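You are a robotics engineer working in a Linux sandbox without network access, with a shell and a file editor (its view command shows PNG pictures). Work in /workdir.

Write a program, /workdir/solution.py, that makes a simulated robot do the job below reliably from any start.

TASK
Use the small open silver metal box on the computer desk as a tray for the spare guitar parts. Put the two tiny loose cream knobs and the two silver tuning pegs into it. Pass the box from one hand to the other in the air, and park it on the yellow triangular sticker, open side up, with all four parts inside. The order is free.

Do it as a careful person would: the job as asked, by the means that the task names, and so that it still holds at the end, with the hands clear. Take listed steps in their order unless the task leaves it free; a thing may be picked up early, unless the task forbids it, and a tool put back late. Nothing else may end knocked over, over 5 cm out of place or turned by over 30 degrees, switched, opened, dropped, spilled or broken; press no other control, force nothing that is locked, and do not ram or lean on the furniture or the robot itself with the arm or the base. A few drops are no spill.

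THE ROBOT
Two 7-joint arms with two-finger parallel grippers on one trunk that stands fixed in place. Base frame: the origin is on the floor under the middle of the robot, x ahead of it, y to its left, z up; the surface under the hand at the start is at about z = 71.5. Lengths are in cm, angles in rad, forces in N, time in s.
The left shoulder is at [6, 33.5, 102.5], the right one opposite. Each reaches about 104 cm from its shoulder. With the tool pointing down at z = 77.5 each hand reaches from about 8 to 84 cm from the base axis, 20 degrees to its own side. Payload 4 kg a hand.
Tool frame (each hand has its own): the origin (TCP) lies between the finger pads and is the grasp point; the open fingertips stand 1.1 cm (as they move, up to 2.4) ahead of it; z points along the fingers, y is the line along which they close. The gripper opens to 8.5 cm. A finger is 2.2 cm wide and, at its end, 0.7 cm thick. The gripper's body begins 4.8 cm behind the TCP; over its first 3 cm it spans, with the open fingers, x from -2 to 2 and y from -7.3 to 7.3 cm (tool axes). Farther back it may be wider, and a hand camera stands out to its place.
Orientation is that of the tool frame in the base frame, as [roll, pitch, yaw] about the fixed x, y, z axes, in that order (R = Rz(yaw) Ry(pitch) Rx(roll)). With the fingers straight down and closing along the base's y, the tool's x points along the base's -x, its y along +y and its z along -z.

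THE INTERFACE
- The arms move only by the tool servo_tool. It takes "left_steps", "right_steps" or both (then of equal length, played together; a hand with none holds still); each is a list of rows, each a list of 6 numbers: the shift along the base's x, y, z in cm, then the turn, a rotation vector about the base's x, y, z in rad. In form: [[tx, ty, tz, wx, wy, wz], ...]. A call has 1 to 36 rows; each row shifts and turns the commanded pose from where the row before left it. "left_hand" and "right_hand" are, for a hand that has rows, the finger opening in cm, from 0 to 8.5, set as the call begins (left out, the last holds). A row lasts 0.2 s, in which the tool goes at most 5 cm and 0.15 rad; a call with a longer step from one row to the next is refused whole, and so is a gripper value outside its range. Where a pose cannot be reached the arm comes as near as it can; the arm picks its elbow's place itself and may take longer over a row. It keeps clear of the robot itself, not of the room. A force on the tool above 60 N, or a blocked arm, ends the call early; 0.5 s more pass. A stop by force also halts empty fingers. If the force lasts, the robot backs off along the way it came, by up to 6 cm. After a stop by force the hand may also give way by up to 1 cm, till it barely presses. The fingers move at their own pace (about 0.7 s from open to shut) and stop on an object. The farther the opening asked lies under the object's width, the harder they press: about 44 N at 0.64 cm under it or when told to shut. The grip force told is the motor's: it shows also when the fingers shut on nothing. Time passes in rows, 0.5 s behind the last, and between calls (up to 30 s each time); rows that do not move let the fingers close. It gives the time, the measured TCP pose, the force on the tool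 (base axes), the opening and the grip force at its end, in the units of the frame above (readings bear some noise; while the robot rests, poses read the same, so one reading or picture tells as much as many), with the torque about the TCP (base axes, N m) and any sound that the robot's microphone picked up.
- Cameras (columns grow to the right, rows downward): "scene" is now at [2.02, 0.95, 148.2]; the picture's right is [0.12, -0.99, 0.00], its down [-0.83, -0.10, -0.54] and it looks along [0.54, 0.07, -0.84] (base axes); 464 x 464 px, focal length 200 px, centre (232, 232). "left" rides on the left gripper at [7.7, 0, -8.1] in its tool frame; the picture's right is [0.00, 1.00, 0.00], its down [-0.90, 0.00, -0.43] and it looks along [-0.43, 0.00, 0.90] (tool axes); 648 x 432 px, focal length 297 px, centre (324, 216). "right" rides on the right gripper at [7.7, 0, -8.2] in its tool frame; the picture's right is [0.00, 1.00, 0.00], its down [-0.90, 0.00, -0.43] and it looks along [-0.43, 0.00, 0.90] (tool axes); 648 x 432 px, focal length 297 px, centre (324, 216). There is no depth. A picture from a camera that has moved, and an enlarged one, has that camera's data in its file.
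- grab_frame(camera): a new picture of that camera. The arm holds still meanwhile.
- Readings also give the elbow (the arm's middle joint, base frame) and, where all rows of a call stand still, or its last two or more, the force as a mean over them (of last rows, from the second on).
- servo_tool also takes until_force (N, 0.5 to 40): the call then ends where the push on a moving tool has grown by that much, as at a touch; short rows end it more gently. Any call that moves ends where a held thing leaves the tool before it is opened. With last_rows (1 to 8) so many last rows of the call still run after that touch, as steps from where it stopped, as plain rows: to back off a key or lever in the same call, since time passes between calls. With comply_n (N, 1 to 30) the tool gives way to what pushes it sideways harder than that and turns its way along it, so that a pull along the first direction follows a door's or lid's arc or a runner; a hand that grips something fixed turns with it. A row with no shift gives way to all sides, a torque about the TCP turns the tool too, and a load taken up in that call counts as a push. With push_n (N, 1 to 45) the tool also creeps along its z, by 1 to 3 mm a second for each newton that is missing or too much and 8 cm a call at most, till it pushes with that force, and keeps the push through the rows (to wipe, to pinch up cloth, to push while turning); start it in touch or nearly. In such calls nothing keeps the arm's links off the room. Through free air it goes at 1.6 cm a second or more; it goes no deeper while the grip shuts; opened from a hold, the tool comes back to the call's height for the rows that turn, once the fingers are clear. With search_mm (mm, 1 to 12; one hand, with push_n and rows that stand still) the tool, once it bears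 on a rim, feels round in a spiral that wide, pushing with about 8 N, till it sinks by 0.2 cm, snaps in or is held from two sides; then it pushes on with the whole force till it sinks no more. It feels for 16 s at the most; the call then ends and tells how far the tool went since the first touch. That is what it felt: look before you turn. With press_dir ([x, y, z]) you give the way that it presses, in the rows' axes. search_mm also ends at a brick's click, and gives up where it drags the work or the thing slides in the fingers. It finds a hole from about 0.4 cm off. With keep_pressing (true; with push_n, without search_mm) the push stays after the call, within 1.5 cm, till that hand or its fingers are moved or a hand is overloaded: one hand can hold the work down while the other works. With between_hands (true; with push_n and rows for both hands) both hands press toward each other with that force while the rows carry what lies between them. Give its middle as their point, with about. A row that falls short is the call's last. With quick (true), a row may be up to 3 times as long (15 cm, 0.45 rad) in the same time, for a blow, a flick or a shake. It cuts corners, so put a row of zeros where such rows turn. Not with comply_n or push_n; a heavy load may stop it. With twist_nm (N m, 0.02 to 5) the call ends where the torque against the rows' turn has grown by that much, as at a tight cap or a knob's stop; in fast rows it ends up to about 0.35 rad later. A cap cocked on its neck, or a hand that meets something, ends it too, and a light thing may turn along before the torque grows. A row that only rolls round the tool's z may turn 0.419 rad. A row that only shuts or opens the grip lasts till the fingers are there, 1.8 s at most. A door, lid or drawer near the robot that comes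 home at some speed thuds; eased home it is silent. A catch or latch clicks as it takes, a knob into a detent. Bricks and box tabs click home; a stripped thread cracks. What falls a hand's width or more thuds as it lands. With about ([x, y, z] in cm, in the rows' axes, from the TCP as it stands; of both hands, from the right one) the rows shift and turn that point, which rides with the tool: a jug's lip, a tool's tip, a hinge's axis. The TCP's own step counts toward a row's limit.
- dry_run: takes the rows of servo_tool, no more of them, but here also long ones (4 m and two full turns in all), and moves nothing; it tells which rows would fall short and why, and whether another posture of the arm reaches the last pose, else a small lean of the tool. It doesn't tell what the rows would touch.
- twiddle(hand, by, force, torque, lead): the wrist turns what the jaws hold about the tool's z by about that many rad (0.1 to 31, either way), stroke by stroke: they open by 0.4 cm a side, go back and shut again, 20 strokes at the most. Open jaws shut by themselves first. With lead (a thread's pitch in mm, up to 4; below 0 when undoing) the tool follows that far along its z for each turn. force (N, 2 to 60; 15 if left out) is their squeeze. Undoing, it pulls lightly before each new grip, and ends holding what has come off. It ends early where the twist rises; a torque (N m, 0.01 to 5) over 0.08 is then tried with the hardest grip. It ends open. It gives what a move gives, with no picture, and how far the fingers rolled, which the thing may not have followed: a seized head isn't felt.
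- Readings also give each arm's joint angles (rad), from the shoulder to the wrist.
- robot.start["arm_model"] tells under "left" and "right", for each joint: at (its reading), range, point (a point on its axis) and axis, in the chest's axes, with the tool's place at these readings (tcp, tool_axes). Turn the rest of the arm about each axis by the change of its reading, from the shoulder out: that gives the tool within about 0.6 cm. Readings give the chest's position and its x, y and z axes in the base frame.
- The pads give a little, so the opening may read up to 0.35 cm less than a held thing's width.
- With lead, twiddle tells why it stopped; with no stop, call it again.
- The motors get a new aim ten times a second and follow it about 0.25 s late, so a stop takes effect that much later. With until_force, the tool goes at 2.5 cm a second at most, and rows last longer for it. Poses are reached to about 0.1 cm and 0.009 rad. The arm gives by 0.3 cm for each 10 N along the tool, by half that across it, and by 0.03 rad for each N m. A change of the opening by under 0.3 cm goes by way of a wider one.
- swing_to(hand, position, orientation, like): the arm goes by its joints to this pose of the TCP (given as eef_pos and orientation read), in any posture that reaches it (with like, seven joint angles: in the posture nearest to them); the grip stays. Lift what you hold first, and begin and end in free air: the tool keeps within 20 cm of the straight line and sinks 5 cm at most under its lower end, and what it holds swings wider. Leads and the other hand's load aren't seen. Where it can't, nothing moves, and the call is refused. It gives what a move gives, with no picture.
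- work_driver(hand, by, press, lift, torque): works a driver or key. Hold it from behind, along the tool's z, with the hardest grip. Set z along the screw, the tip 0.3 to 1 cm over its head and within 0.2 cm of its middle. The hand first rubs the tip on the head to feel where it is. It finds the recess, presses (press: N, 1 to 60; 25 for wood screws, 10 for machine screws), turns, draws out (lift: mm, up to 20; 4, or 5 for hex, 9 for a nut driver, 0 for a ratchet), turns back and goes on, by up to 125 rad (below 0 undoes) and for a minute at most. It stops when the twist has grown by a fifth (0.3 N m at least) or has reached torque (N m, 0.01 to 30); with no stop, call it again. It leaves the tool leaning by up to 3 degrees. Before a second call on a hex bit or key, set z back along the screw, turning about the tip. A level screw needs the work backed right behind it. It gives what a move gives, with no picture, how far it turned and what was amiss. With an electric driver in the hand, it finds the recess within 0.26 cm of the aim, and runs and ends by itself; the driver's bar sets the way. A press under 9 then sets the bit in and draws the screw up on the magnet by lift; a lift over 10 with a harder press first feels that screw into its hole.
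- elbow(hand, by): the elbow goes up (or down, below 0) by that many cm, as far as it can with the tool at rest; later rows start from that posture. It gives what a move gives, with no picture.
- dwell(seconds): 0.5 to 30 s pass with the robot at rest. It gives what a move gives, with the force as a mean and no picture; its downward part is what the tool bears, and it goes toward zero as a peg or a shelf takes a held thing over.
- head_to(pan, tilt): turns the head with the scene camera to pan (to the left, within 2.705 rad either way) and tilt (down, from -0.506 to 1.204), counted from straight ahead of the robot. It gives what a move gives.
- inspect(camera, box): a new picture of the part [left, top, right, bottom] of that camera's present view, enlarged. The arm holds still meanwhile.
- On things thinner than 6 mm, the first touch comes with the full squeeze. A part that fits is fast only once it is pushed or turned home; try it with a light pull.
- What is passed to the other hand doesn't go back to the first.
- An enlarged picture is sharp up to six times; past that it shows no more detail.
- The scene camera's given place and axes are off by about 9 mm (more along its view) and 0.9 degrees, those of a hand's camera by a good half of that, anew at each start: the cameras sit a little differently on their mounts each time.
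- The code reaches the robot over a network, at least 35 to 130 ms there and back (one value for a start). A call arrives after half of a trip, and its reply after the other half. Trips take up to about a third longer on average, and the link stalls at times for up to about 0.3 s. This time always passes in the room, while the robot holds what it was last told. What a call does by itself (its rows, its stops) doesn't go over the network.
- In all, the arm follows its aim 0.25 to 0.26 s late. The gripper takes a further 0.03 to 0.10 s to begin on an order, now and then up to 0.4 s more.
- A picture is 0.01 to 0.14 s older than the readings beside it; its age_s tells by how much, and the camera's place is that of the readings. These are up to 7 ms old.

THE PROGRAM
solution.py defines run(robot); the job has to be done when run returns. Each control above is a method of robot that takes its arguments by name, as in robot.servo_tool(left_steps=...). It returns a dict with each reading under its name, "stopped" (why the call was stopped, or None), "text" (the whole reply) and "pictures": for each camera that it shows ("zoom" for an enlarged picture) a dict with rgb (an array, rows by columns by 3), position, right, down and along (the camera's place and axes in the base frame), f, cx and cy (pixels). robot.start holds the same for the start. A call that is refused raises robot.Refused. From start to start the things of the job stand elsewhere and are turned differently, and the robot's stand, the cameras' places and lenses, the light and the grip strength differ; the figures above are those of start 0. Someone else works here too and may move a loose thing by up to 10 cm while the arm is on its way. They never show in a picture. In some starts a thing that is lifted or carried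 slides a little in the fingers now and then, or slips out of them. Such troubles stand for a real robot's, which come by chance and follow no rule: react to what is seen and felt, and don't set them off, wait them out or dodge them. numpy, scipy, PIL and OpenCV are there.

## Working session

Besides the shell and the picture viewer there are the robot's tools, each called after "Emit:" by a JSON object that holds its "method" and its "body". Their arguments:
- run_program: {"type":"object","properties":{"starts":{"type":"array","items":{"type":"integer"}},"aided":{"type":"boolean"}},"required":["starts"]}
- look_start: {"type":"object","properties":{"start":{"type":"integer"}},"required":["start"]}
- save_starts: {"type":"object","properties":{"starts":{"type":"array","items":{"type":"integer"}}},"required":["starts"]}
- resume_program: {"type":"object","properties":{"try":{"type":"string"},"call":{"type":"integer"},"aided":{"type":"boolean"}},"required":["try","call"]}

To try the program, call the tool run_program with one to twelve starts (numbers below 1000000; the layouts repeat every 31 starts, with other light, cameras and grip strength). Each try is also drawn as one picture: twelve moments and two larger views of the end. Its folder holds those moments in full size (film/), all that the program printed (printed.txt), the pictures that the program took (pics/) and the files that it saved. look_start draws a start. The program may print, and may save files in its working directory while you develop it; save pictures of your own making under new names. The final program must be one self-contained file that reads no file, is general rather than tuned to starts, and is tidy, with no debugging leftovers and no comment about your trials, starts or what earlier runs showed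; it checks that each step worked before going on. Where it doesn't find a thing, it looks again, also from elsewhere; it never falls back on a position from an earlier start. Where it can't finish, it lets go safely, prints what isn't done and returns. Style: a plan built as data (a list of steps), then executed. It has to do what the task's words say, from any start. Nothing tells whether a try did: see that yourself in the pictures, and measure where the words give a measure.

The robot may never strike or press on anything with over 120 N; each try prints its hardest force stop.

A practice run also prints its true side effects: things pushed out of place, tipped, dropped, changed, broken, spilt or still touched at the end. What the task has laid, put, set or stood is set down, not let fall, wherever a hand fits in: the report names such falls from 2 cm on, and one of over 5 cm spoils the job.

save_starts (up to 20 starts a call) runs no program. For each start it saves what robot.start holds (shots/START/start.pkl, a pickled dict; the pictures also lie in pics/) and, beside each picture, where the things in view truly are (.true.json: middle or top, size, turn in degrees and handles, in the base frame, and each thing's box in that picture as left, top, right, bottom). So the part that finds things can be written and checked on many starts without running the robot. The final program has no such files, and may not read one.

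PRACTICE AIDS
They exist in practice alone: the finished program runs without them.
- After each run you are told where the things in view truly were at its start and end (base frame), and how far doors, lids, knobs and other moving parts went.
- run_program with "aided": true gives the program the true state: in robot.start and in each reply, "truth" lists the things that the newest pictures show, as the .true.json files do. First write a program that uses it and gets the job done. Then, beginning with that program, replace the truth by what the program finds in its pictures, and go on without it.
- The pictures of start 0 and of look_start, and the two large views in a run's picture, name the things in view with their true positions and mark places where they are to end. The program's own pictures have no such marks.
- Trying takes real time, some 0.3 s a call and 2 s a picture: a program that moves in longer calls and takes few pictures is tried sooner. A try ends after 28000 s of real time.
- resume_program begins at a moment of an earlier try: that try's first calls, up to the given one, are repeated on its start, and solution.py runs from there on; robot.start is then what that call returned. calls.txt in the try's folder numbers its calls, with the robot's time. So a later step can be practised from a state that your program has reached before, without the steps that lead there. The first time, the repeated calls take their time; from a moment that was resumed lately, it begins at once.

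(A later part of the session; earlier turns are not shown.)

```bash
cd /workdir && cat src/60_planner* 
```

```text
# ---------------------------------------------------------------- choosing poses

STANDOFF = 8.0      # how far before a thing the hand stops for a last look
HOVER = 5.0         # how high over its place a thing is brought before it is lowered
PASS_HEIGHT = 6.0
RELEASE = 0.7       # how much the fingers open inside the box


@dataclass
class Pick:
    hand: str
    grasp: Grasp
    lift: list          # shifts from the grasp, one after the other
    posture: np.ndarray


@dataclass
class Meeting:
    """A pass of the box: the giver's posture, and the taker's grasp in the box's frame."""
    posture: np.ndarray
    grasp: Grasp


def along(a, b, count):
    return np.array([shifted(a, share * (b[:3, 3] - a[:3, 3])) for share in np.linspace(0, 1, count)])


def inside(box, thing):
    x, y, z = carry(np.linalg.inv(box.frame), carry(thing.frame, (0, 0, 0.6)))
    return abs(x) < BOX_LENGTH / 2 and abs(y) < BOX_WIDTH / 2 and 0 < z < BOX_HEIGHT


class Planner:
    """Picks, from many candidates, the poses that leave the most room and that the arms can reach."""

    def __init__(self, body):
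        self.body = body

    def clear_grasps(self, thing):
        """The grasps that the hand can get to without touching anything, best first."""
        body = self.body
        furniture, itself = Obstacles(body.furniture() + TRUNK), Obstacles(thing.solids())
        neighbours = body.loose(but=[thing])
        graze = 0.25 if thing.kind == "knob" else -0.1
        found = []
        for grip, grasps in grasps_of(thing):
            tools, costs = np.array([g.tool for g in grasps]), np.array([g.cost for g in grasps])
            kept = np.flatnonzero(np.any([arm.reaches(tools) for arm in body.arms.values()], 0))
            wide, shut = finger_balls(grip.opening), finger_balls(grip.width)
            upper = np.vstack([HAND_BODY, wide[wide[:, 3] > 0]])
            checks = [(furniture, upper, (0, 3, 5.5, STANDOFF), 0.5, 2.0, 3), (furniture, wide, (0,), 0.1, 0.2, 1),
                      (furniture, wide, (3, 5.5, STANDOFF), 0.5, 1.5, 1),
                      (itself, wide, (0, 1.5), 0.15, 0.4, 1), (itself, finger_balls(grip.width + 0.5), (0,), 0.1, 0.2, 1)]
            if neighbours:
                checks += [(Obstacles(neighbours), np.vstack([HAND_BODY, wide]), (0, 1, 2.5, 5), -graze, 0.8, 2),
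                           (Obstacles(neighbours), shut, (0,), -graze, 0.6, 2)]
            for obstacles, balls, backs, least, wanted, weight in checks:
                room = np.min([obstacles.clearance(backed(tools[kept], back), balls) for back in backs], 0)
                costs[kept] += weight * shortfall(room, wanted)
                kept = kept[room > least]
            found += [Grasp(tools[i], grip, costs[i]) for i in kept]
        return sorted(found, key=lambda grasp: grasp.cost)

    def lift(self, thing, grasp):
        """Shifts that take the thing off its place: straight up where there is room, else up and back."""
        obstacles = Obstacles(self.body.furniture() + TRUNK + self.body.loose(but=[thing]))
        load = Load.taken(thing, grasp.tool, grasp.grip)
        balls = np.vstack([hand_balls(grasp.grip.width), load.balls()])
        back = -grasp.tool[:3, 2]
        level = unit(back * (1, 1, 0))
        first = 1.0 * UP
        options = [4.5 * UP, 3.5 * UP + 2 * level, 2.5 * UP + 3.5 * level, 6 * back, 1.5 * UP + 6 * level, 9 * back]
        rooms = np.array([obstacles.clearance(along(shifted(grasp.tool, first), shifted(grasp.tool, end), 5), balls)
                          for end in options])
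        merit = np.minimum(rooms[:, -1], 2) + np.minimum(rooms.min(1), 0.7) - 0.05 * np.arange(len(options))
        best = int(np.argmax(merit))
        if rooms[best, -1] < 1.0 or rooms[best].min() < -0.25:
            return None
        return [first, options[best]] if best else [options[best]]

    def pick(self, thing, hands, sequel):
        """The best pick for which `sequel(hand, load)` finds routes that go on from it, or None."""
        body, best, lowest, extras = self.body, None, np.inf, {}
        for grasp in self.clear_grasps(thing):
            if grasp.cost + 1.0 > lowest:
                break
            load = Load.taken(thing, grasp.tool, grasp.grip)
            poses = [backed(grasp.tool, STANDOFF), grasp.tool]
            attitude = grasp.tool[2, :3] if grasp.grip.axis is None else load.frame[:3].ravel()
            for hand in hands:
                alike = (hand, grasp.grip.width, *np.round(attitude, 1))
                if grasp.cost + extras.get(alike, 0) + 0.5 > lowest or extras.get(alike) == np.inf:
                    continue
                lift = body.arms[hand].reaches(np.array(poses)).all() and self.lift(thing, grasp)
                routes = body.routes(hand, poses + [shifted(grasp.tool, lift[-1])]) if lift else ()
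                if not len(routes):
                    continue
                then, cost = sequel(hand, load)[:2]
                extras[alike] = cost + (then.cost.min() if len(then) else 0)
                if len(then):
                    cost += grasp.cost + (routes.cost + 0.4 * then.costs_from(routes.last).min(1)).min()
                    if cost < lowest:
                        best, lowest = Pick(hand, grasp, lift, routes.best(body.joints(hand), then)), cost
        return best

    def park(self, hand, load, spot):
        """The routes, cost and tool pose for setting a load down on a spot, pointing at the right shoulder."""
        body = self.body
        bearing = heading(spot - body.arms["right"].shoulder)
        turns = np.arange(-90, 270, 10)
        axes = Rotation.align_vectors([UP], [load.up])[0].as_matrix() @ load.frame[:3, :3]
        rest = pose(-Thing(load.thing.kind, pose(axes=axes)).bottom() * UP, about_z(-heading(axes[:, 0])) @ axes)
        frames = np.array([pose(spot, about_z(bearing + turn)) @ rest for turn in turns])
        tools = frames @ np.linalg.inv(load.frame)
        around = Obstacles(body.furniture()[1:] + body.loose(but=[load.thing]))
        load_room = around.clearance(frames, load.thing.balls())
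        hand_room = np.min([around.clearance(t, hand_balls(load.grip.opening))
                            for t in (tools, backed(tools, 3), shifted(tools, HOVER * UP))], 0)
        costs = 6 * np.sin(np.radians(turns)) ** 2 + 8 * shortfall(load_room, 4) + 3 * shortfall(hand_room, 2)
        for i in np.argsort(costs):
            if load_room[i] > 0.5 and hand_room[i] > 0.4:
                routes = body.routes(hand, [shifted(tools[i], HOVER * UP), tools[i], backed(tools[i], 6)])
                if len(routes) and routes.cost.min() < 3:
                    return routes, costs[i], tools[i]
        return (), np.inf, None

    def aside(self, hand, load, spot):
        """The same for a free place on the desk's front strip, clear of a spot and in reach of both hands."""
        body = self.body
        places = carry(body.desk, [(x, y, 0) for x in (6, 9, 12) for y in range(-66, -8, 2)])
        room = Obstacles(body.furniture()[1:] + body.loose(but=[load.thing])).distance(places + 3 * UP)
        room = np.minimum(room, np.linalg.norm(places - spot, axis=1) - 7)
        costs = 200 * shortfall(room, 8) + np.linalg.norm(places - carry(body.desk, (8, -26, 0)), axis=1)
        options = (self.park(hand, load, place) for place in places[np.argsort(costs)[:8]])
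        return next((option for option in options if len(option[0])), ((), np.inf, None))

    def meeting(self, giver, load, spot):
        """The giver's routes, the cost and the taker's grasp for a pass in the air over the free desk."""
        body, taker = self.body, OTHER[giver]
        box, giving = Thing("box", np.eye(4)), np.linalg.inv(load.frame)
        hand = Obstacles([s for back in (0, 3, 6) for s in hand_solids(backed(giving, back), load.grip.opening)])
        takes = []
        for grip, grasps in grasps_of(box):
            tools = np.array([g.tool for g in grasps])
            room = np.min([hand.clearance(backed(tools, back), hand_balls(grip.opening)) for back in (0, 3)], 0)
            own = Obstacles(box.solids()).clearance(tools, finger_balls(grip.opening))
            takes += [Grasp(g.tool, grip, g.cost + 5 * shortfall(r, 3.5))
                      for g, r, o in zip(grasps, room, own) if r > 1.2 and o > 0.3]
        sites = [(x, y, turn) for x in (7, 10) for y in (-10, -16, -22) for turn in range(0, 360, 15)]
        boxes = body.desk @ np.array([pose((x, y, PASS_HEIGHT), about_z(turn)) for x, y, turn in sites])
        around = Obstacles(body.furniture() + TRUNK + body.loose(but=[load.thing]))

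        def room_for(tools, opening):
            balls = hand_balls(opening, fine=False)
            return np.min([around.clearance(backed(tools, back), balls) for back in (0, STANDOFF)], 0)

        def strain(arm, tools):
            line = tools[:, :3, 3] - arm.wrist * tools[:, :3, 2] - arm.shoulder
            return (np.where(arm.reaches(tools), 0, np.inf) + ((np.linalg.norm(line, axis=1) - 52) / 18) ** 2
                    - 1.5 * (unit(line) * tools[:, :3, 2]).sum(1))

        room = np.minimum(room_for(boxes @ giving, load.grip.opening), around.clearance(boxes, box.balls()))
        site_costs = np.where(room > 2.5, strain(body.arms[giver], boxes @ giving), np.inf)
        for take in sorted(takes, key=lambda grasp: grasp.cost)[:8]:
            taken = Load(load.thing, np.linalg.inv(take.tool), take.tool[2, :3], take.grip, take.grip.width)
            parking, park_cost, _ = self.park(taker, taken, spot)
            if not len(parking):
                continue
            tools = boxes @ take.tool
            costs = np.where(room_for(tools, take.grip.opening) > 2.5,
                             site_costs + strain(body.arms[taker], tools), np.inf)
            for i in np.argsort(costs)[:min(4, np.isfinite(costs).sum())]:
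                gives = body.routes(giver, [boxes[i] @ giving, backed(boxes[i] @ giving, STANDOFF)],
                                    hand_solids(tools[i], take.grip.opening))
                if not len(gives):
                    continue
                arm = body.arms[giver].solids(gives.first[np.argmin(gives.cost)], load.grip.width)
                takings = body.routes(taker, [backed(tools[i], STANDOFF), tools[i]], arm)
                if len(takings):
                    cost = take.cost + park_cost + (takings.cost + 0.4 * parking.costs_from(takings.last).min(1)).min()
                    return gives, cost, take
        return (), np.inf, None

    def drop(self, hand, load, box):
        """The routes, cost and tool pose for setting a part down in the box: on its floor, else on what it holds."""
        contents = self.body.stowed(box)
        best = self.drop_between(hand, load, box, contents)
        if contents and not len(best[0]):
            routes, cost, tool = self.drop_between(hand, load, box, [])
            return routes, cost + 8, tool
        return best

    def drop_between(self, hand, load, box, contents):
        """Knobs are packed towards the far end of the box and pegs towards the near one."""
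        body, arm = self.body, self.body.arms[hand]
        held, fingers = load.balls(), finger_balls(load.width + RELEASE)
        natural = np.degrees(np.arccos(np.clip(-load.up[2], -1, 1)))
        outward = np.sign(box.frame[:3, 0] @ (box.place - body.arms["right"].shoulder))
        end = outward if load.thing.kind == "knob" else -outward
        spots = np.array([(x, y, FLOOR + 0.1) for x in np.arange(-4.5, 4.6, 0.3) for y in (-1.2, -0.5, 0, 0.5, 1.2)])
        tools, costs = [], []
        for azimuth, tilt, flipped in itertools.product(range(0, 360, 15), {round(natural), 0, 15, 28, 40}, (0, 1)):
            axes = aim(azimuth, tilt, flipped)
            points = held[:, :3] @ axes.T
            low, high = (points - held[:, 3:]).min(0), (points + held[:, 3:]).max(0)
            origin = -(low + high) / 2
            origin[2] = -min(low[2], (fingers[:, :3] @ axes.T)[:, 2].min() - 0.1)
            tipped = np.degrees(np.arccos(np.clip(axes[2] @ load.up, -1, 1)))
            if tipped < 30 and tilt < 60 and arm.reaches(box.frame @ pose(origin + HOVER * UP, axes)):
                tools.append(box.frame @ shifted(np.tile(pose(origin, axes), (len(spots), 1, 1)), spots))
                costs.append((tipped / 15) ** 2 + 0.5 * (4 - end * spots[:, 0] + (high[0] - low[0]) / 2))
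        if not tools:
            return (), np.inf, None
        tools, costs = np.concatenate(tools), np.concatenate(costs)
        near = [s for thing in contents for s in thing.solids()] + [s.within(box.frame) for s in box_walls(2.5)]
        shadows = Obstacles([Solid(s.frame, (*s.half[:2], 9), s.pad, s.round) if lean(s.frame) < 10 else s
                             for s in near])
        room = shadows.clearance(tools, held)
        fits = room > 0.2
        falls = np.array([0, 0.6, 1.1])
        tools = np.concatenate([shifted(tools[fits], fall * UP) for fall in falls])
        costs = ((costs + 3 * shortfall(room, 0.7))[fits] + 1.5 * falls[:, None]).ravel()
        balls, pads = np.vstack([HAND_BODY, fingers]), fingers[fingers[:, 3] == 0]
        walls, around = Obstacles(near), Obstacles(body.furniture()[1:] + body.loose(but=[load.thing]))
        order, best, failed = np.argsort(costs), ((), np.inf, None), set()
        for chunk in np.array_split(order, len(order) // 400 + 1):
            if not len(chunk) or costs[chunk[0]] > best[1]:
                break
            chunk = chunk[walls.clearance(tools[chunk], pads[::4]) > 0.2]
            room = np.minimum(walls.clearance(tools[chunk], pads), around.clearance(tools[chunk], balls))
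            chunk, room = chunk[room > 0.2], room[room > 0.2]
            for cost, i in sorted(zip(costs[chunk] + 3 * shortfall(room, 0.7), chunk)):
                way, track = tools[i][:3, :3].tobytes(), along(tools[i], shifted(tools[i], HOVER * UP), 6)
                if cost < best[1] and way not in failed and around.clearance(track, balls).min() > 0.2:
                    routes = body.routes(hand, [track[-1], tools[i]])
                    if len(routes) and routes.cost.min() < 4:
                        best = routes, cost, tools[i]
                    else:
                        failed.add(way)
        return best
```

```bash
cd /workdir && cat src/65_look* src/80_job*
```

```text
# ---------------------------------------------------------------- looking

# Looks: the hand, the target (desk frame), the azimuth and tilt of the fingers, and the camera's distance.
STRIP_LOOKS = [
    ("left", (9, -14, 0), 0, -15, 30), ("left", (8, -18, 0), 45, 5, 26),
    ("left", (8, -32, 0), -10, 25, 28), ("left", (8, -25, 0), -50, 5, 26),
    ("right", (8, -62, 0), 0, 0, 34), ("right", (8, -55, 0), 45, 10, 28),
    ("right", (8, -44, 0), 0, 25, 28), ("right", (8, -50, 0), -40, 5, 26),
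]
RISER_LOOKS = [("right", (28, -68, 9), 0, 10, 24), ("right", (29, -73, 10), -30, 15, 22)]
WIDE_LOOKS = [
    ("right", (24, -45, 3), 0, 5, 32), ("right", (10, -75, 0), 0, 20, 28), ("right", (18, -68, 0), -10, 40, 26),
    ("left", (24, -24, 3), 0, 0, 32), ("left", (22, -6, 0), 0, 0, 28), ("left", (9, -38, 0), -30, 30, 24),
]
OVERVIEWS = [(114, 0.0, 1.0), (120, 0.3, 0.85), (126, -0.3, 0.85)]      # height of the hands, pan and tilt of the head
FOUND = {"box": 0.65, "knob": 0.68, "peg": 0.34}        # the support needed for a thing to count as found
KEPT = {"box": 0.45, "knob": 0.42, "peg": 0.27}         # and for one to count as still there
SEEN_INSIDE = 0.3                                       # and for a part against the box's metal


def viewpoint(body, hand, target, azimuth, tilt, distance):
    """A posture that points the hand's camera at a target with nothing between, about as wished."""
    options = list(itertools.product((0, -15, 15, -30, 30, -50, 50, -75, 75), (0, -12, 12, 25, 40), (0, 4, 9, 16)))
    costs = np.array([abs(a) / 15 + abs(t) / 12 + d / 5 for a, t, d in options])
    tools = []
    for a, t, d in options:
        axes = aim(azimuth + a, tilt + t)
        tools.append(pose(target - axes @ (CAMERA[:3, 3] + (distance + d) * CAMERA[:3, 2]), axes))
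    tools, obstacles = np.array(tools), body.obstacles(hand)
    eyes = carry(tools, [CAMERA[:3, 3]])
    sight = Obstacles(body.furniture()[1:]).distance(eyes + np.linspace(0, 0.85, 20)[:, None] * (target - eyes))
    costs += 8 * shortfall(np.maximum(sight.min(1), -0.5), 2.0)
    balls = body.balls(hand) if body.loads[hand] else hand_balls(8.5, fine=False)
    usable = (obstacles.clearance(tools, balls) > 2) & body.arms[hand].reaches(tools)
    for i in np.argsort(costs):
        routes = body.routes(hand, [tools[i]], body.other_arm(hand)) if usable[i] else ()
        if len(routes) and routes.cost.min() < 3:
            return routes.best(body.joints(hand))
    return None


class Eyes:
    """Takes pictures, and keeps what the body knows of the desk and the things true to them."""

    def __init__(self, body):
        self.body = body
        self.mounts = dict.fromkeys(HANDS, np.zeros(6))
        self.woods = dict.fromkeys(HANDS, 0.9)
        self.sticker = None
        self.mistakes = []      # places where a thing was believed to be and was not

    # Pictures.

    def screens(self):
        body = self.body
        hands = [s for hand in HANDS for s in hand_solids(body.tool(hand), body.opening(hand))]
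        return None if body.desk is None else Obstacles([s.within(body.desk) for s in FURNITURE[1:]] + hands)

    def snap(self, hand, target=None, radius=None):
        """A picture of a hand's camera; an enlarged one where a target is given."""
        body = self.body
        body.held()
        if target is None:
            picture = body.call("grab_frame", camera=hand)["pictures"][hand]
        else:
            whole = View.of(body.robot.start["pictures"][hand], hand, None)
            whole.told = body.tool(hand) @ CAMERA
            size = np.array(whole.mount(self.mounts[hand]).rgb.shape[1::-1])
            half = size / size[1] * np.clip(radius * whole.scale(target), size[1] / 10, size[1] / 2)
            middle = np.clip(whole.project(target), half, size - half)
            box = np.r_[middle - half, middle + half].round().astype(int).tolist()
            picture = body.call("inspect", camera=hand, box=box)["pictures"]["zoom"]
        view = View.of(picture, hand, self.screens()).mount(self.mounts[hand])
        view.wood = self.woods[hand]
        return view

    def look(self, hand, target, azimuth, tilt, distance):
        """Goes to look at a place in the desk frame. Gives a list of the one view, or of none if it can't be had."""
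        body = self.body
        if body.loads[hand]:
            hand = OTHER[hand]
        body.rest(OTHER[hand])
        posture = viewpoint(body, hand, carry(body.desk, target), azimuth, tilt, distance)
        if posture is None:
            return []
        body.travel(hand, posture)
        body.fingers(hand, 8.5)
        return [self.snap(hand).without(body.held())]

    def looks_at(self, place, distance):
        """Two looks at a place from different sides, by the hand that is nearer."""
        target = carry(np.linalg.inv(self.body.desk), place)
        target = ground([np.clip(target, (4, -80, 0), (32, -4, 0))])[0]
        hand = "left" if target[1] > -32 else "right"
        return [(hand, target, 30, 0, distance), (hand, target, -30, 10, distance)]

    def others(self, thing):
        return [other for other in self.body.things if other is not thing]

    # The desk.

    def find_desk(self):
        body = self.body
        views = [View.of(picture, camera, None) for camera, picture in body.robot.start["pictures"].items()]
        for height, pan, tilt in OVERVIEWS:
            for hand in HANDS:
                body.line(hand, shifted(body.tool(hand), max(height - body.tool(hand)[2, 3], 0) * UP), step=3)
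            body.call("head_to", pan=pan, tilt=tilt)
            views += [View.of(body.call("grab_frame", camera="scene")["pictures"]["scene"], "scene", None)]
            views += [self.snap(hand) for hand in HANDS]
            desk, _ = locate_desk(views, pose((45, 45, DESK_HEIGHT)), *WIDE_SEARCH)
            desk, clearness = locate_desk([view for view in views if view.hand in HANDS], desk, *ROUGH_SEARCH)
            if clearness > 0.35:
                body.desk, body.doubt = desk, 1.5
                for view in views[-2:]:
                    view.screens = self.screens()
                return views[-2:]
        raise Trouble("the desk was not found")

    def survey(self):
        """Finds the desk, sets both hand cameras on its grain, and finds the sticker and the things."""
        body = self.body
        views = self.find_desk() if body.desk is None else []
        for look in STRIP_LOOKS:
            views += self.look(*look)
        heights = []
        for hand in HANDS:
            own = [view for view in views if view.hand == hand]
            self.mounts[hand], height = calibrate(own, body.desk)
            heights.append(height)
            grid = plane_grid(body.desk, (1, 16), (-70, -1), 0, 1.0)
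            self.woods[hand] = float(np.nanmedian(mosaic(own, [view.warmth() for view in own], grid)))
            for view in own:
                view.wood = self.woods[hand]
        desk = shifted(body.desk, (np.mean(heights) - body.desk[2, 3]) * UP)
        for search in (ROUGH_SEARCH, FINE_SEARCH):
            desk, clearness = locate_desk(views, desk, *search)
        if clearness < 0.35:
            raise Trouble("the desk's edges are not where they seemed to be")
        body.desk, body.doubt, body.things = desk, 0.0, []
        self.pick_out("box", views, upright=True)
        riser = [view for look in RISER_LOOKS for view in self.look(*look)]
        for kind, seen in (("knob", riser), ("knob", riser), ("peg", views), ("peg", views)):
            self.pick_out(kind, seen, upright=True)
        looks = iter(WIDE_LOOKS)
        while (sticker := locate_sticker([view.without(body.things) for view in views], desk)) is None:
            look = next(looks, None)
            if look is None:
                raise Trouble("the sticker was not found")
            views += self.look(*look)
        self.sticker = sticker

    # The things.

    def pick_out(self, kind, views, upright=False, zoom=None):
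        """Adds the likeliest new thing of a kind that the views show, and gives it. The hand `zoom` looks closer."""
        body, found = self.body, []
        views = [view.without(body.things) for view in views]
        for spot in pale_spots(views, body.desk, kind)[:5] if views else ():
            closer = []
            if zoom and kind != "box" and views[-1].shows(np.array([spot + UP]))[0]:
                closer = [self.snap(zoom, spot + UP, 4).without(body.things)]
            seeds = resting(kind, spot, RESTS[kind][:1 if upright else None])
            thing, score = fit(views + closer, kind, seeds, 2.0 if kind == "box" else 1.0)
            thing.views = views + closer
            doubts = sum(np.linalg.norm(thing.place - place) < 1 for place in self.mistakes)
            found.append((score * 0.85 ** doubts, thing))
            if found[-1][0] > 1.45 * FOUND[kind]:
                break
        score, thing = max(found, key=lambda entry: entry[0], default=(0, None))
        if score < FOUND[kind]:
            return None
        body.things.append(thing)
        return thing

    def pick_out_inside(self, kind, box):
        """Looks into the box for a part that has fallen in, and tells whether there is one."""
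        body = self.body
        views = [self.snap(view.hand, box.place + UP, 7).without(self.others(box) + body.stowed(box))
                 for look in self.looks_at(box.place, 22) for view in self.look(*look)]
        found = [fit(views, kind, resting(kind, carry(box.frame, (x, y, FLOOR)), RESTS[kind]), 1.3)
                 for x in (-3.8, -1.3, 1.3, 3.8) for y in (-1.1, 1.1)]
        part, score = max(found, key=lambda entry: entry[1] * inside(box, entry[0]))
        if score < SEEN_INSIDE or not inside(box, part):
            return False
        body.things.append(part)
        body.stow(part, box)
        return True

    def search(self, kind):
        """Looks for a missing thing where it was last, then all over the desk. Gives None if it lies in the box."""
        body, last = self.body, self.body.lost.get(kind)
        looks = STRIP_LOOKS[4:] + RISER_LOOKS + WIDE_LOOKS + STRIP_LOOKS[:4]
        pairs = [looks[i:i + 2] for i in range(0, len(looks), 2)]
        if last is not None:
            pairs.sort(key=lambda pair: np.linalg.norm(carry(body.desk, pair[0][1]) - last[:3, 3]))
            pairs.insert(0, self.looks_at(last[:3, 3], 30))
        beside = [box for box in body.known("box") if last is not None and np.linalg.norm(last[:2, 3] - box.place[:2]) < 12]
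        thing = self.pick_out(kind, [self.snap(hand) for hand in HANDS]) if kind == "box" else None
        while not thing:
            if not pairs:
                raise Trouble(f"the {kind} was not found")
            views = [view for look in pairs.pop(0) for view in self.look(*look)]
            thing = views and self.pick_out(kind, views, zoom=views[-1].hand)
            if not thing and beside and self.pick_out_inside(kind, beside.pop()):
                return None
        if kind == "box" and last is not None and thing.frame[:3, 0] @ last[:3, 0] < 0:
            thing.frame = thing.frame @ pose(axes=about_z(180))
        return thing

    def find(self, kind):
        """The box, or the next part of a kind to be taken; None if that turns out to lie in the box."""
        thing = max(self.body.known(kind), key=lambda thing: thing.place[1], default=None)
        if thing and not thing.views and kind != "box":
            for view in self.look(*self.looks_at(thing.place, 22)[1]):
                if not self.check(view.hand, thing):
                    thing = None
        return thing or self.search(kind)

    def check(self, hand, thing):
        """Looks whether a thing is still there and corrects its place; if it is not, it counts as lost."""
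        body, kind = self.body, thing.kind
        view = self.snap(hand) if kind == "box" else self.snap(hand, carry(thing.frame, UP), 4)
        view = view.without(self.others(thing))
        seeds = nudges(thing.frame, [0], (0, -8, 8), pivot=carry(thing.frame, UP))
        seen, score = fit([view], kind, list(seeds), 1.2)
        if score < KEPT[kind]:
            self.mistakes.append(thing.place)
            body.lose(thing)
            return False
        unmoved = np.linalg.norm(carry(seen.frame, UP) - carry(thing.frame, UP)) < 0.7
        thing.views = (thing.views[-8:] if unmoved else []) + [view]
        thing.frame = fit(thing.views, kind, [seen.frame], 0.3)[0].frame
        return True

    def check_load(self, viewer, holder):
        """Corrects a held thing's place between the pads, where it may have shifted or turned."""
        load, tool = self.body.loads[holder], self.body.tool(holder)
        kind, pivot = load.thing.kind, carry(tool, (0, 0, tip_reach(load.width) - 1))
        freedom = {"axes": tool[:3, [0, 2]].T, "spin": tool[:3, 1], "pivot": pivot}
        view = self.snap(viewer) if kind == "box" else self.snap(viewer, pivot, 4)
        seeds = nudges(tool @ load.frame, [0], range(-21, 22, 7), **freedom)
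        seen, score = fit([view], kind, list(seeds), 2.5 if kind == "box" else 0.5, **freedom)
        if kind == "box" and score > KEPT[kind]:
            load.frame = np.linalg.inv(tool) @ seen.frame
            load.up = load.frame[:3, 2]

    def check_stowed(self, hand, part, box):
        """Looks how a part that was let go has come to rest in the box. It keeps the view that shows it there."""
        view = self.snap(hand, carry(part.frame, UP), 4).without(self.body.stowed(box))
        place = carry(box.frame, carry(np.linalg.inv(box.frame), part.place) * (1, 1, 0) + FLOOR * UP)
        for seeds in ([part.frame], resting(part.kind, place, RESTS[part.kind])):
            seen, score = fit([view], part.kind, seeds, 0.9)
            if score > SEEN_INSIDE and inside(box, seen):
                part.frame, part.views = seen.frame, [view]
                return


# ---------------------------------------------------------------- the job

class Job:
    """The actions of the plan and the tests of their results. Each action can be begun again after trouble."""

    def __init__(self, robot):
        self.body = Body(robot)
        self.planner = Planner(self.body)
        self.eyes = Eyes(self.body)
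        self.has_passed = self.has_reviewed = False

    def holder(self, kind):
        return next((hand for hand, load in self.body.loads.items() if load and load.thing.kind == kind), None)

    def in_the_way(self):
        return [thing for thing in self.body.things
                if thing.kind != "box" and np.linalg.norm(thing.place - self.eyes.sticker) < 7]

    # Tests.

    def surveyed(self):
        return self.eyes.sticker is not None

    def sticker_free(self):
        return self.parked() or self.holder("box") or not self.in_the_way()

    def passed(self):
        return self.has_passed

    def parked(self):
        return not self.holder("box") and any(np.linalg.norm(box.place - self.eyes.sticker) < 1.3
                                              for box in self.body.known("box"))

    def stowed(self, kind, count):
        return sum(part.kind == kind for part in self.body.contents) >= count

    def reviewed(self):
        return self.has_reviewed

    def hands_clear(self):
        return all(map(self.body.at_rest, HANDS))

    # Parts of actions.

    def close_on(self, hand, thing, tool, grip):
        """Moves in from the standoff, shuts the fingers and checks that they hold the thing."""
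        body = self.body
        body.line(hand, backed(tool, STANDOFF / 2))
        blocked = body.feel(hand, tool, step=0.5, touch=5) > 0.45
        if not blocked:
            body.fingers(hand, 0)
        width = body.opening(hand)
        if blocked or not grip.width - 0.4 < width < grip.width + 0.7:
            body.fingers(hand, grip.opening)
            body.line(hand, backed(body.tool(hand), STANDOFF))
            thing.views = []
            raise Trouble(f"the {hand} hand " + ("was blocked" if blocked else f"shut to {width:.2f} cm")
                          + f" at the {thing.kind}")
        body.loads[hand] = Load.taken(thing, tool, grip)
        body.loads[hand].width = width

    def take(self, thing, hands, *sequels):
        """Picks a thing up for the first sequel that can be done, after a look from close by. Tells the hand."""
        body = self.body
        for _ in range(4):
            pick = next(filter(None, (self.planner.pick(thing, hands, sequel) for sequel in sequels)), None)
            if pick is None:
                thing.views = []
                raise Trouble(f"no way to take the {thing.kind}")
            hand, grip, before = pick.hand, pick.grasp.grip, thing.frame
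            body.rest(OTHER[hand])
            body.fingers(hand, min(grip.opening, body.opening(hand)))
            body.travel(hand, pick.posture)
            body.fingers(hand, grip.opening)
            if not self.eyes.check(hand, thing):
                raise Trouble(f"the {thing.kind} is no longer where it was seen")
            if grip.axis is None:
                tool = shifted(pick.grasp.tool, carry(thing.frame, grip.point) - carry(before, grip.point))
            else:
                tool = thing.frame @ np.linalg.inv(before) @ pick.grasp.tool
            shift, turn = gap(pick.grasp.tool, tool)
            if np.linalg.norm(shift) < 0.5 and np.linalg.norm(turn) < 0.1:
                self.close_on(hand, thing, tool, grip)
                for near in body.things:
                    if np.linalg.norm(near.place - thing.place) < 5:
                        near.views = []
                for shift in pick.lift:
                    body.line(hand, shifted(tool, shift), step=0.8)
                self.eyes.check_load(hand, hand)
                return hand
        raise Trouble(f"the {thing.kind} does not stay in place")

    def let_go(self, hand, opening):
        self.body.held()
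        self.body.loads[hand] = None
        self.body.fingers(hand, opening)
        self.has_reviewed = False

    def set_down(self, hand, choose):
        """Stands a load on the desk, at the tool pose that a method of the planner chooses."""
        body, load = self.body, self.body.loads[hand]
        for _ in range(3):
            routes, _, tool = choose(hand, load, self.eyes.sticker)
            if tool is None:
                raise Trouble(f"no room to set the {load.thing.kind} down")
            aimed = tool @ load.frame
            body.rest(OTHER[hand])
            body.travel(hand, routes.best(body.joints(hand)))
            self.eyes.check_load(hand, hand)
            shift, turn = gap(tool, aimed @ np.linalg.inv(load.frame))
            if np.linalg.norm(shift) < 1 and np.linalg.norm(turn) < 0.1:
                break
        tool = aimed @ np.linalg.inv(load.frame)
        body.line(hand, shifted(tool, 2.5 * UP))
        if body.feel(hand, shifted(tool, -0.5 * UP), step=0.25, touch=3) > 1.2:
            body.line(hand, shifted(tool, HOVER * UP))
            raise Trouble(f"something is under the {load.thing.kind}")
        self.let_go(hand, load.grip.opening)
        load.thing.frame = aimed
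        body.line(hand, backed(body.tool(hand), STANDOFF))
        self.eyes.check(hand, load.thing)

    def put_aside(self, kinds=("knob", "peg")):
        for kind in kinds:
            if self.holder(kind):
                self.set_down(self.holder(kind), self.planner.aside)

    # Actions.

    def look_around(self):
        self.eyes.survey()

    def free_sticker(self):
        self.put_aside()
        for part in self.in_the_way()[:1]:
            self.take(part, HANDS, lambda hand, load: self.planner.aside(hand, load, self.eyes.sticker))
            self.put_aside()

    def pass_box(self):
        body, planner, spot = self.body, self.planner, self.eyes.sticker
        self.put_aside()
        giver, taker = "right", "left"
        if not body.loads[giver]:
            self.take(self.eyes.find("box"), [giver], lambda hand, load: planner.meeting(hand, load, spot))
        load = body.loads[giver]
        body.rest(taker)
        routes, _, take = planner.meeting(giver, load, spot)
        if take is None:
            self.put_aside(["box"])
            raise Trouble("no place to pass the box")
        body.travel(giver, routes.best(body.joints(giver)))
        self.eyes.check_load(giver, giver)
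        tool = body.tool(giver) @ load.frame @ take.tool
        routes = body.routes(taker, [backed(tool, STANDOFF), tool], body.other_arm(taker))
        if not len(routes):
            raise Trouble("the box is out of the other hand's reach")
        body.fingers(taker, take.grip.opening)
        taken = Load.taken(Thing("box", np.eye(4)), take.tool, take.grip)
        body.travel(taker, routes.best(body.joints(taker), planner.park(taker, taken, spot)[0] or None))
        self.eyes.check_load(taker, giver)
        body.held()
        self.close_on(taker, load.thing, load.thing.frame @ take.tool, take.grip)
        self.let_go(giver, load.grip.opening)
        body.line(giver, backed(body.tool(giver), STANDOFF))
        self.has_passed = True
        self.eyes.check_load(taker, taker)

    def park_box(self):
        self.put_aside()
        if not self.holder("box"):
            box = self.eyes.find("box")
            if self.parked():
                return
            self.take(box, ["left"], lambda hand, load: self.planner.park(hand, load, self.eyes.sticker))
        self.set_down(self.holder("box"), self.planner.park)

    def stow(self, kind, _):
        """Puts a part into the box. A hand that cannot reach in there sets it down for the other one."""
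        body, planner = self.body, self.planner
        box, hand = self.eyes.find("box"), self.holder(kind)
        if not hand:
            self.put_aside()
            part = self.eyes.find(kind)
            if part is None:
                return
            hand = self.take(part, HANDS, lambda hand, load: planner.drop(hand, load, box),
                             lambda hand, load: planner.aside(hand, load, self.eyes.sticker))
        load = body.loads[hand]
        for _ in range(4):
            box = self.eyes.find("box")
            routes, _, tool = planner.drop(hand, load, box)
            if tool is None:
                self.put_aside()
                return
            before = box.frame
            body.rest(OTHER[hand])
            body.travel(hand, routes.best(body.joints(hand)))
            if self.eyes.check(hand, box) and np.linalg.norm(box.place - before[:3, 3]) < 0.6:
                break
        else:
            raise Trouble("the box does not stay in place")
        tool = box.frame @ np.linalg.inv(before) @ tool
        body.line(hand, shifted(tool, (HOVER - 0.5) * UP))
        body.feel(hand, tool, step=0.5, touch=2.5)
        if body.held() and load.thing.bottom() - box.place[2] > FLOOR + 2:
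            body.line(hand, shifted(tool, HOVER * UP), step=0.8)
            self.put_aside()
            raise Trouble(f"the {kind} was stopped above the box's floor")
        self.let_go(hand, load.width + RELEASE)
        body.line(hand, shifted(tool, HOVER * UP), step=0.8)
        self.eyes.check_stowed(hand, load.thing, box)
        body.stow(load.thing, box)

    def review(self):
        """Looks at the box once more, and round it for any part that was not seen to lie in it."""
        body, eyes = self.body, self.eyes
        box = eyes.find("box")
        views = [view for look in eyes.looks_at(box.place, 28) for view in eyes.look(*look)]
        if not views or not eyes.check(views[-1].hand, box):
            raise Trouble("the box was not seen where it was parked")
        for part in [part for part in body.contents if not part.views]:
            if eyes.pick_out(part.kind, views, zoom=views[-1].hand):
                body.contents.remove(part)
                raise Trouble(f"a {part.kind} lies beside the box")
        self.has_reviewed = True

    def clear_hands(self):
        """Takes both hands away, after setting down whatever they still hold."""
        self.put_aside(["knob", "peg", "box"])
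        for hand in HANDS:
            self.body.rest(hand)


@dataclass(frozen=True)
class Step:
    name: str
    action: Callable
    done: Callable
    arguments: tuple = ()
    needs: Callable = Job.surveyed


PLAN = [
    Step("find the desk and the things on it", Job.look_around, Job.surveyed, needs=lambda job: True),
    Step("take parts off the sticker", Job.free_sticker, Job.sticker_free),
    Step("pass the box from the right hand to the left", Job.pass_box, Job.passed),
    Step("park the box on the sticker", Job.park_box, Job.parked, needs=Job.passed),
    Step("put the first knob into the box", Job.stow, Job.stowed, ("knob", 1), Job.parked),
    Step("put the second knob into the box", Job.stow, Job.stowed, ("knob", 2), Job.parked),
    Step("put the first peg into the box", Job.stow, Job.stowed, ("peg", 1), Job.parked),
    Step("put the second peg into the box", Job.stow, Job.stowed, ("peg", 2), Job.parked),
    Step("look the result over", Job.review, Job.reviewed, needs=Job.parked),
    Step("take the hands away", Job.clear_hands, Job.hands_clear),
]
ATTEMPTS = 6


def run(robot):
    """Always works on the first step that is not done, so that what has come undone is done again."""
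    job, attempts = Job(robot), Counter()

    def undone():
        return [step for step in PLAN if not (step.needs(job) and step.done(job, *step.arguments))]

    while step := next((step for step in undone() if step.needs(job) and attempts[step] < ATTEMPTS), None):
        attempts[step] += 1
        try:
            step.action(job, *step.arguments)
        except Trouble as trouble:
            print(f"trouble in '{step.name}': {trouble}")
    for step in undone():
        print("not done:", step.name)
    if not undone():
        print("the box stands on the sticker with all four parts in it")
```

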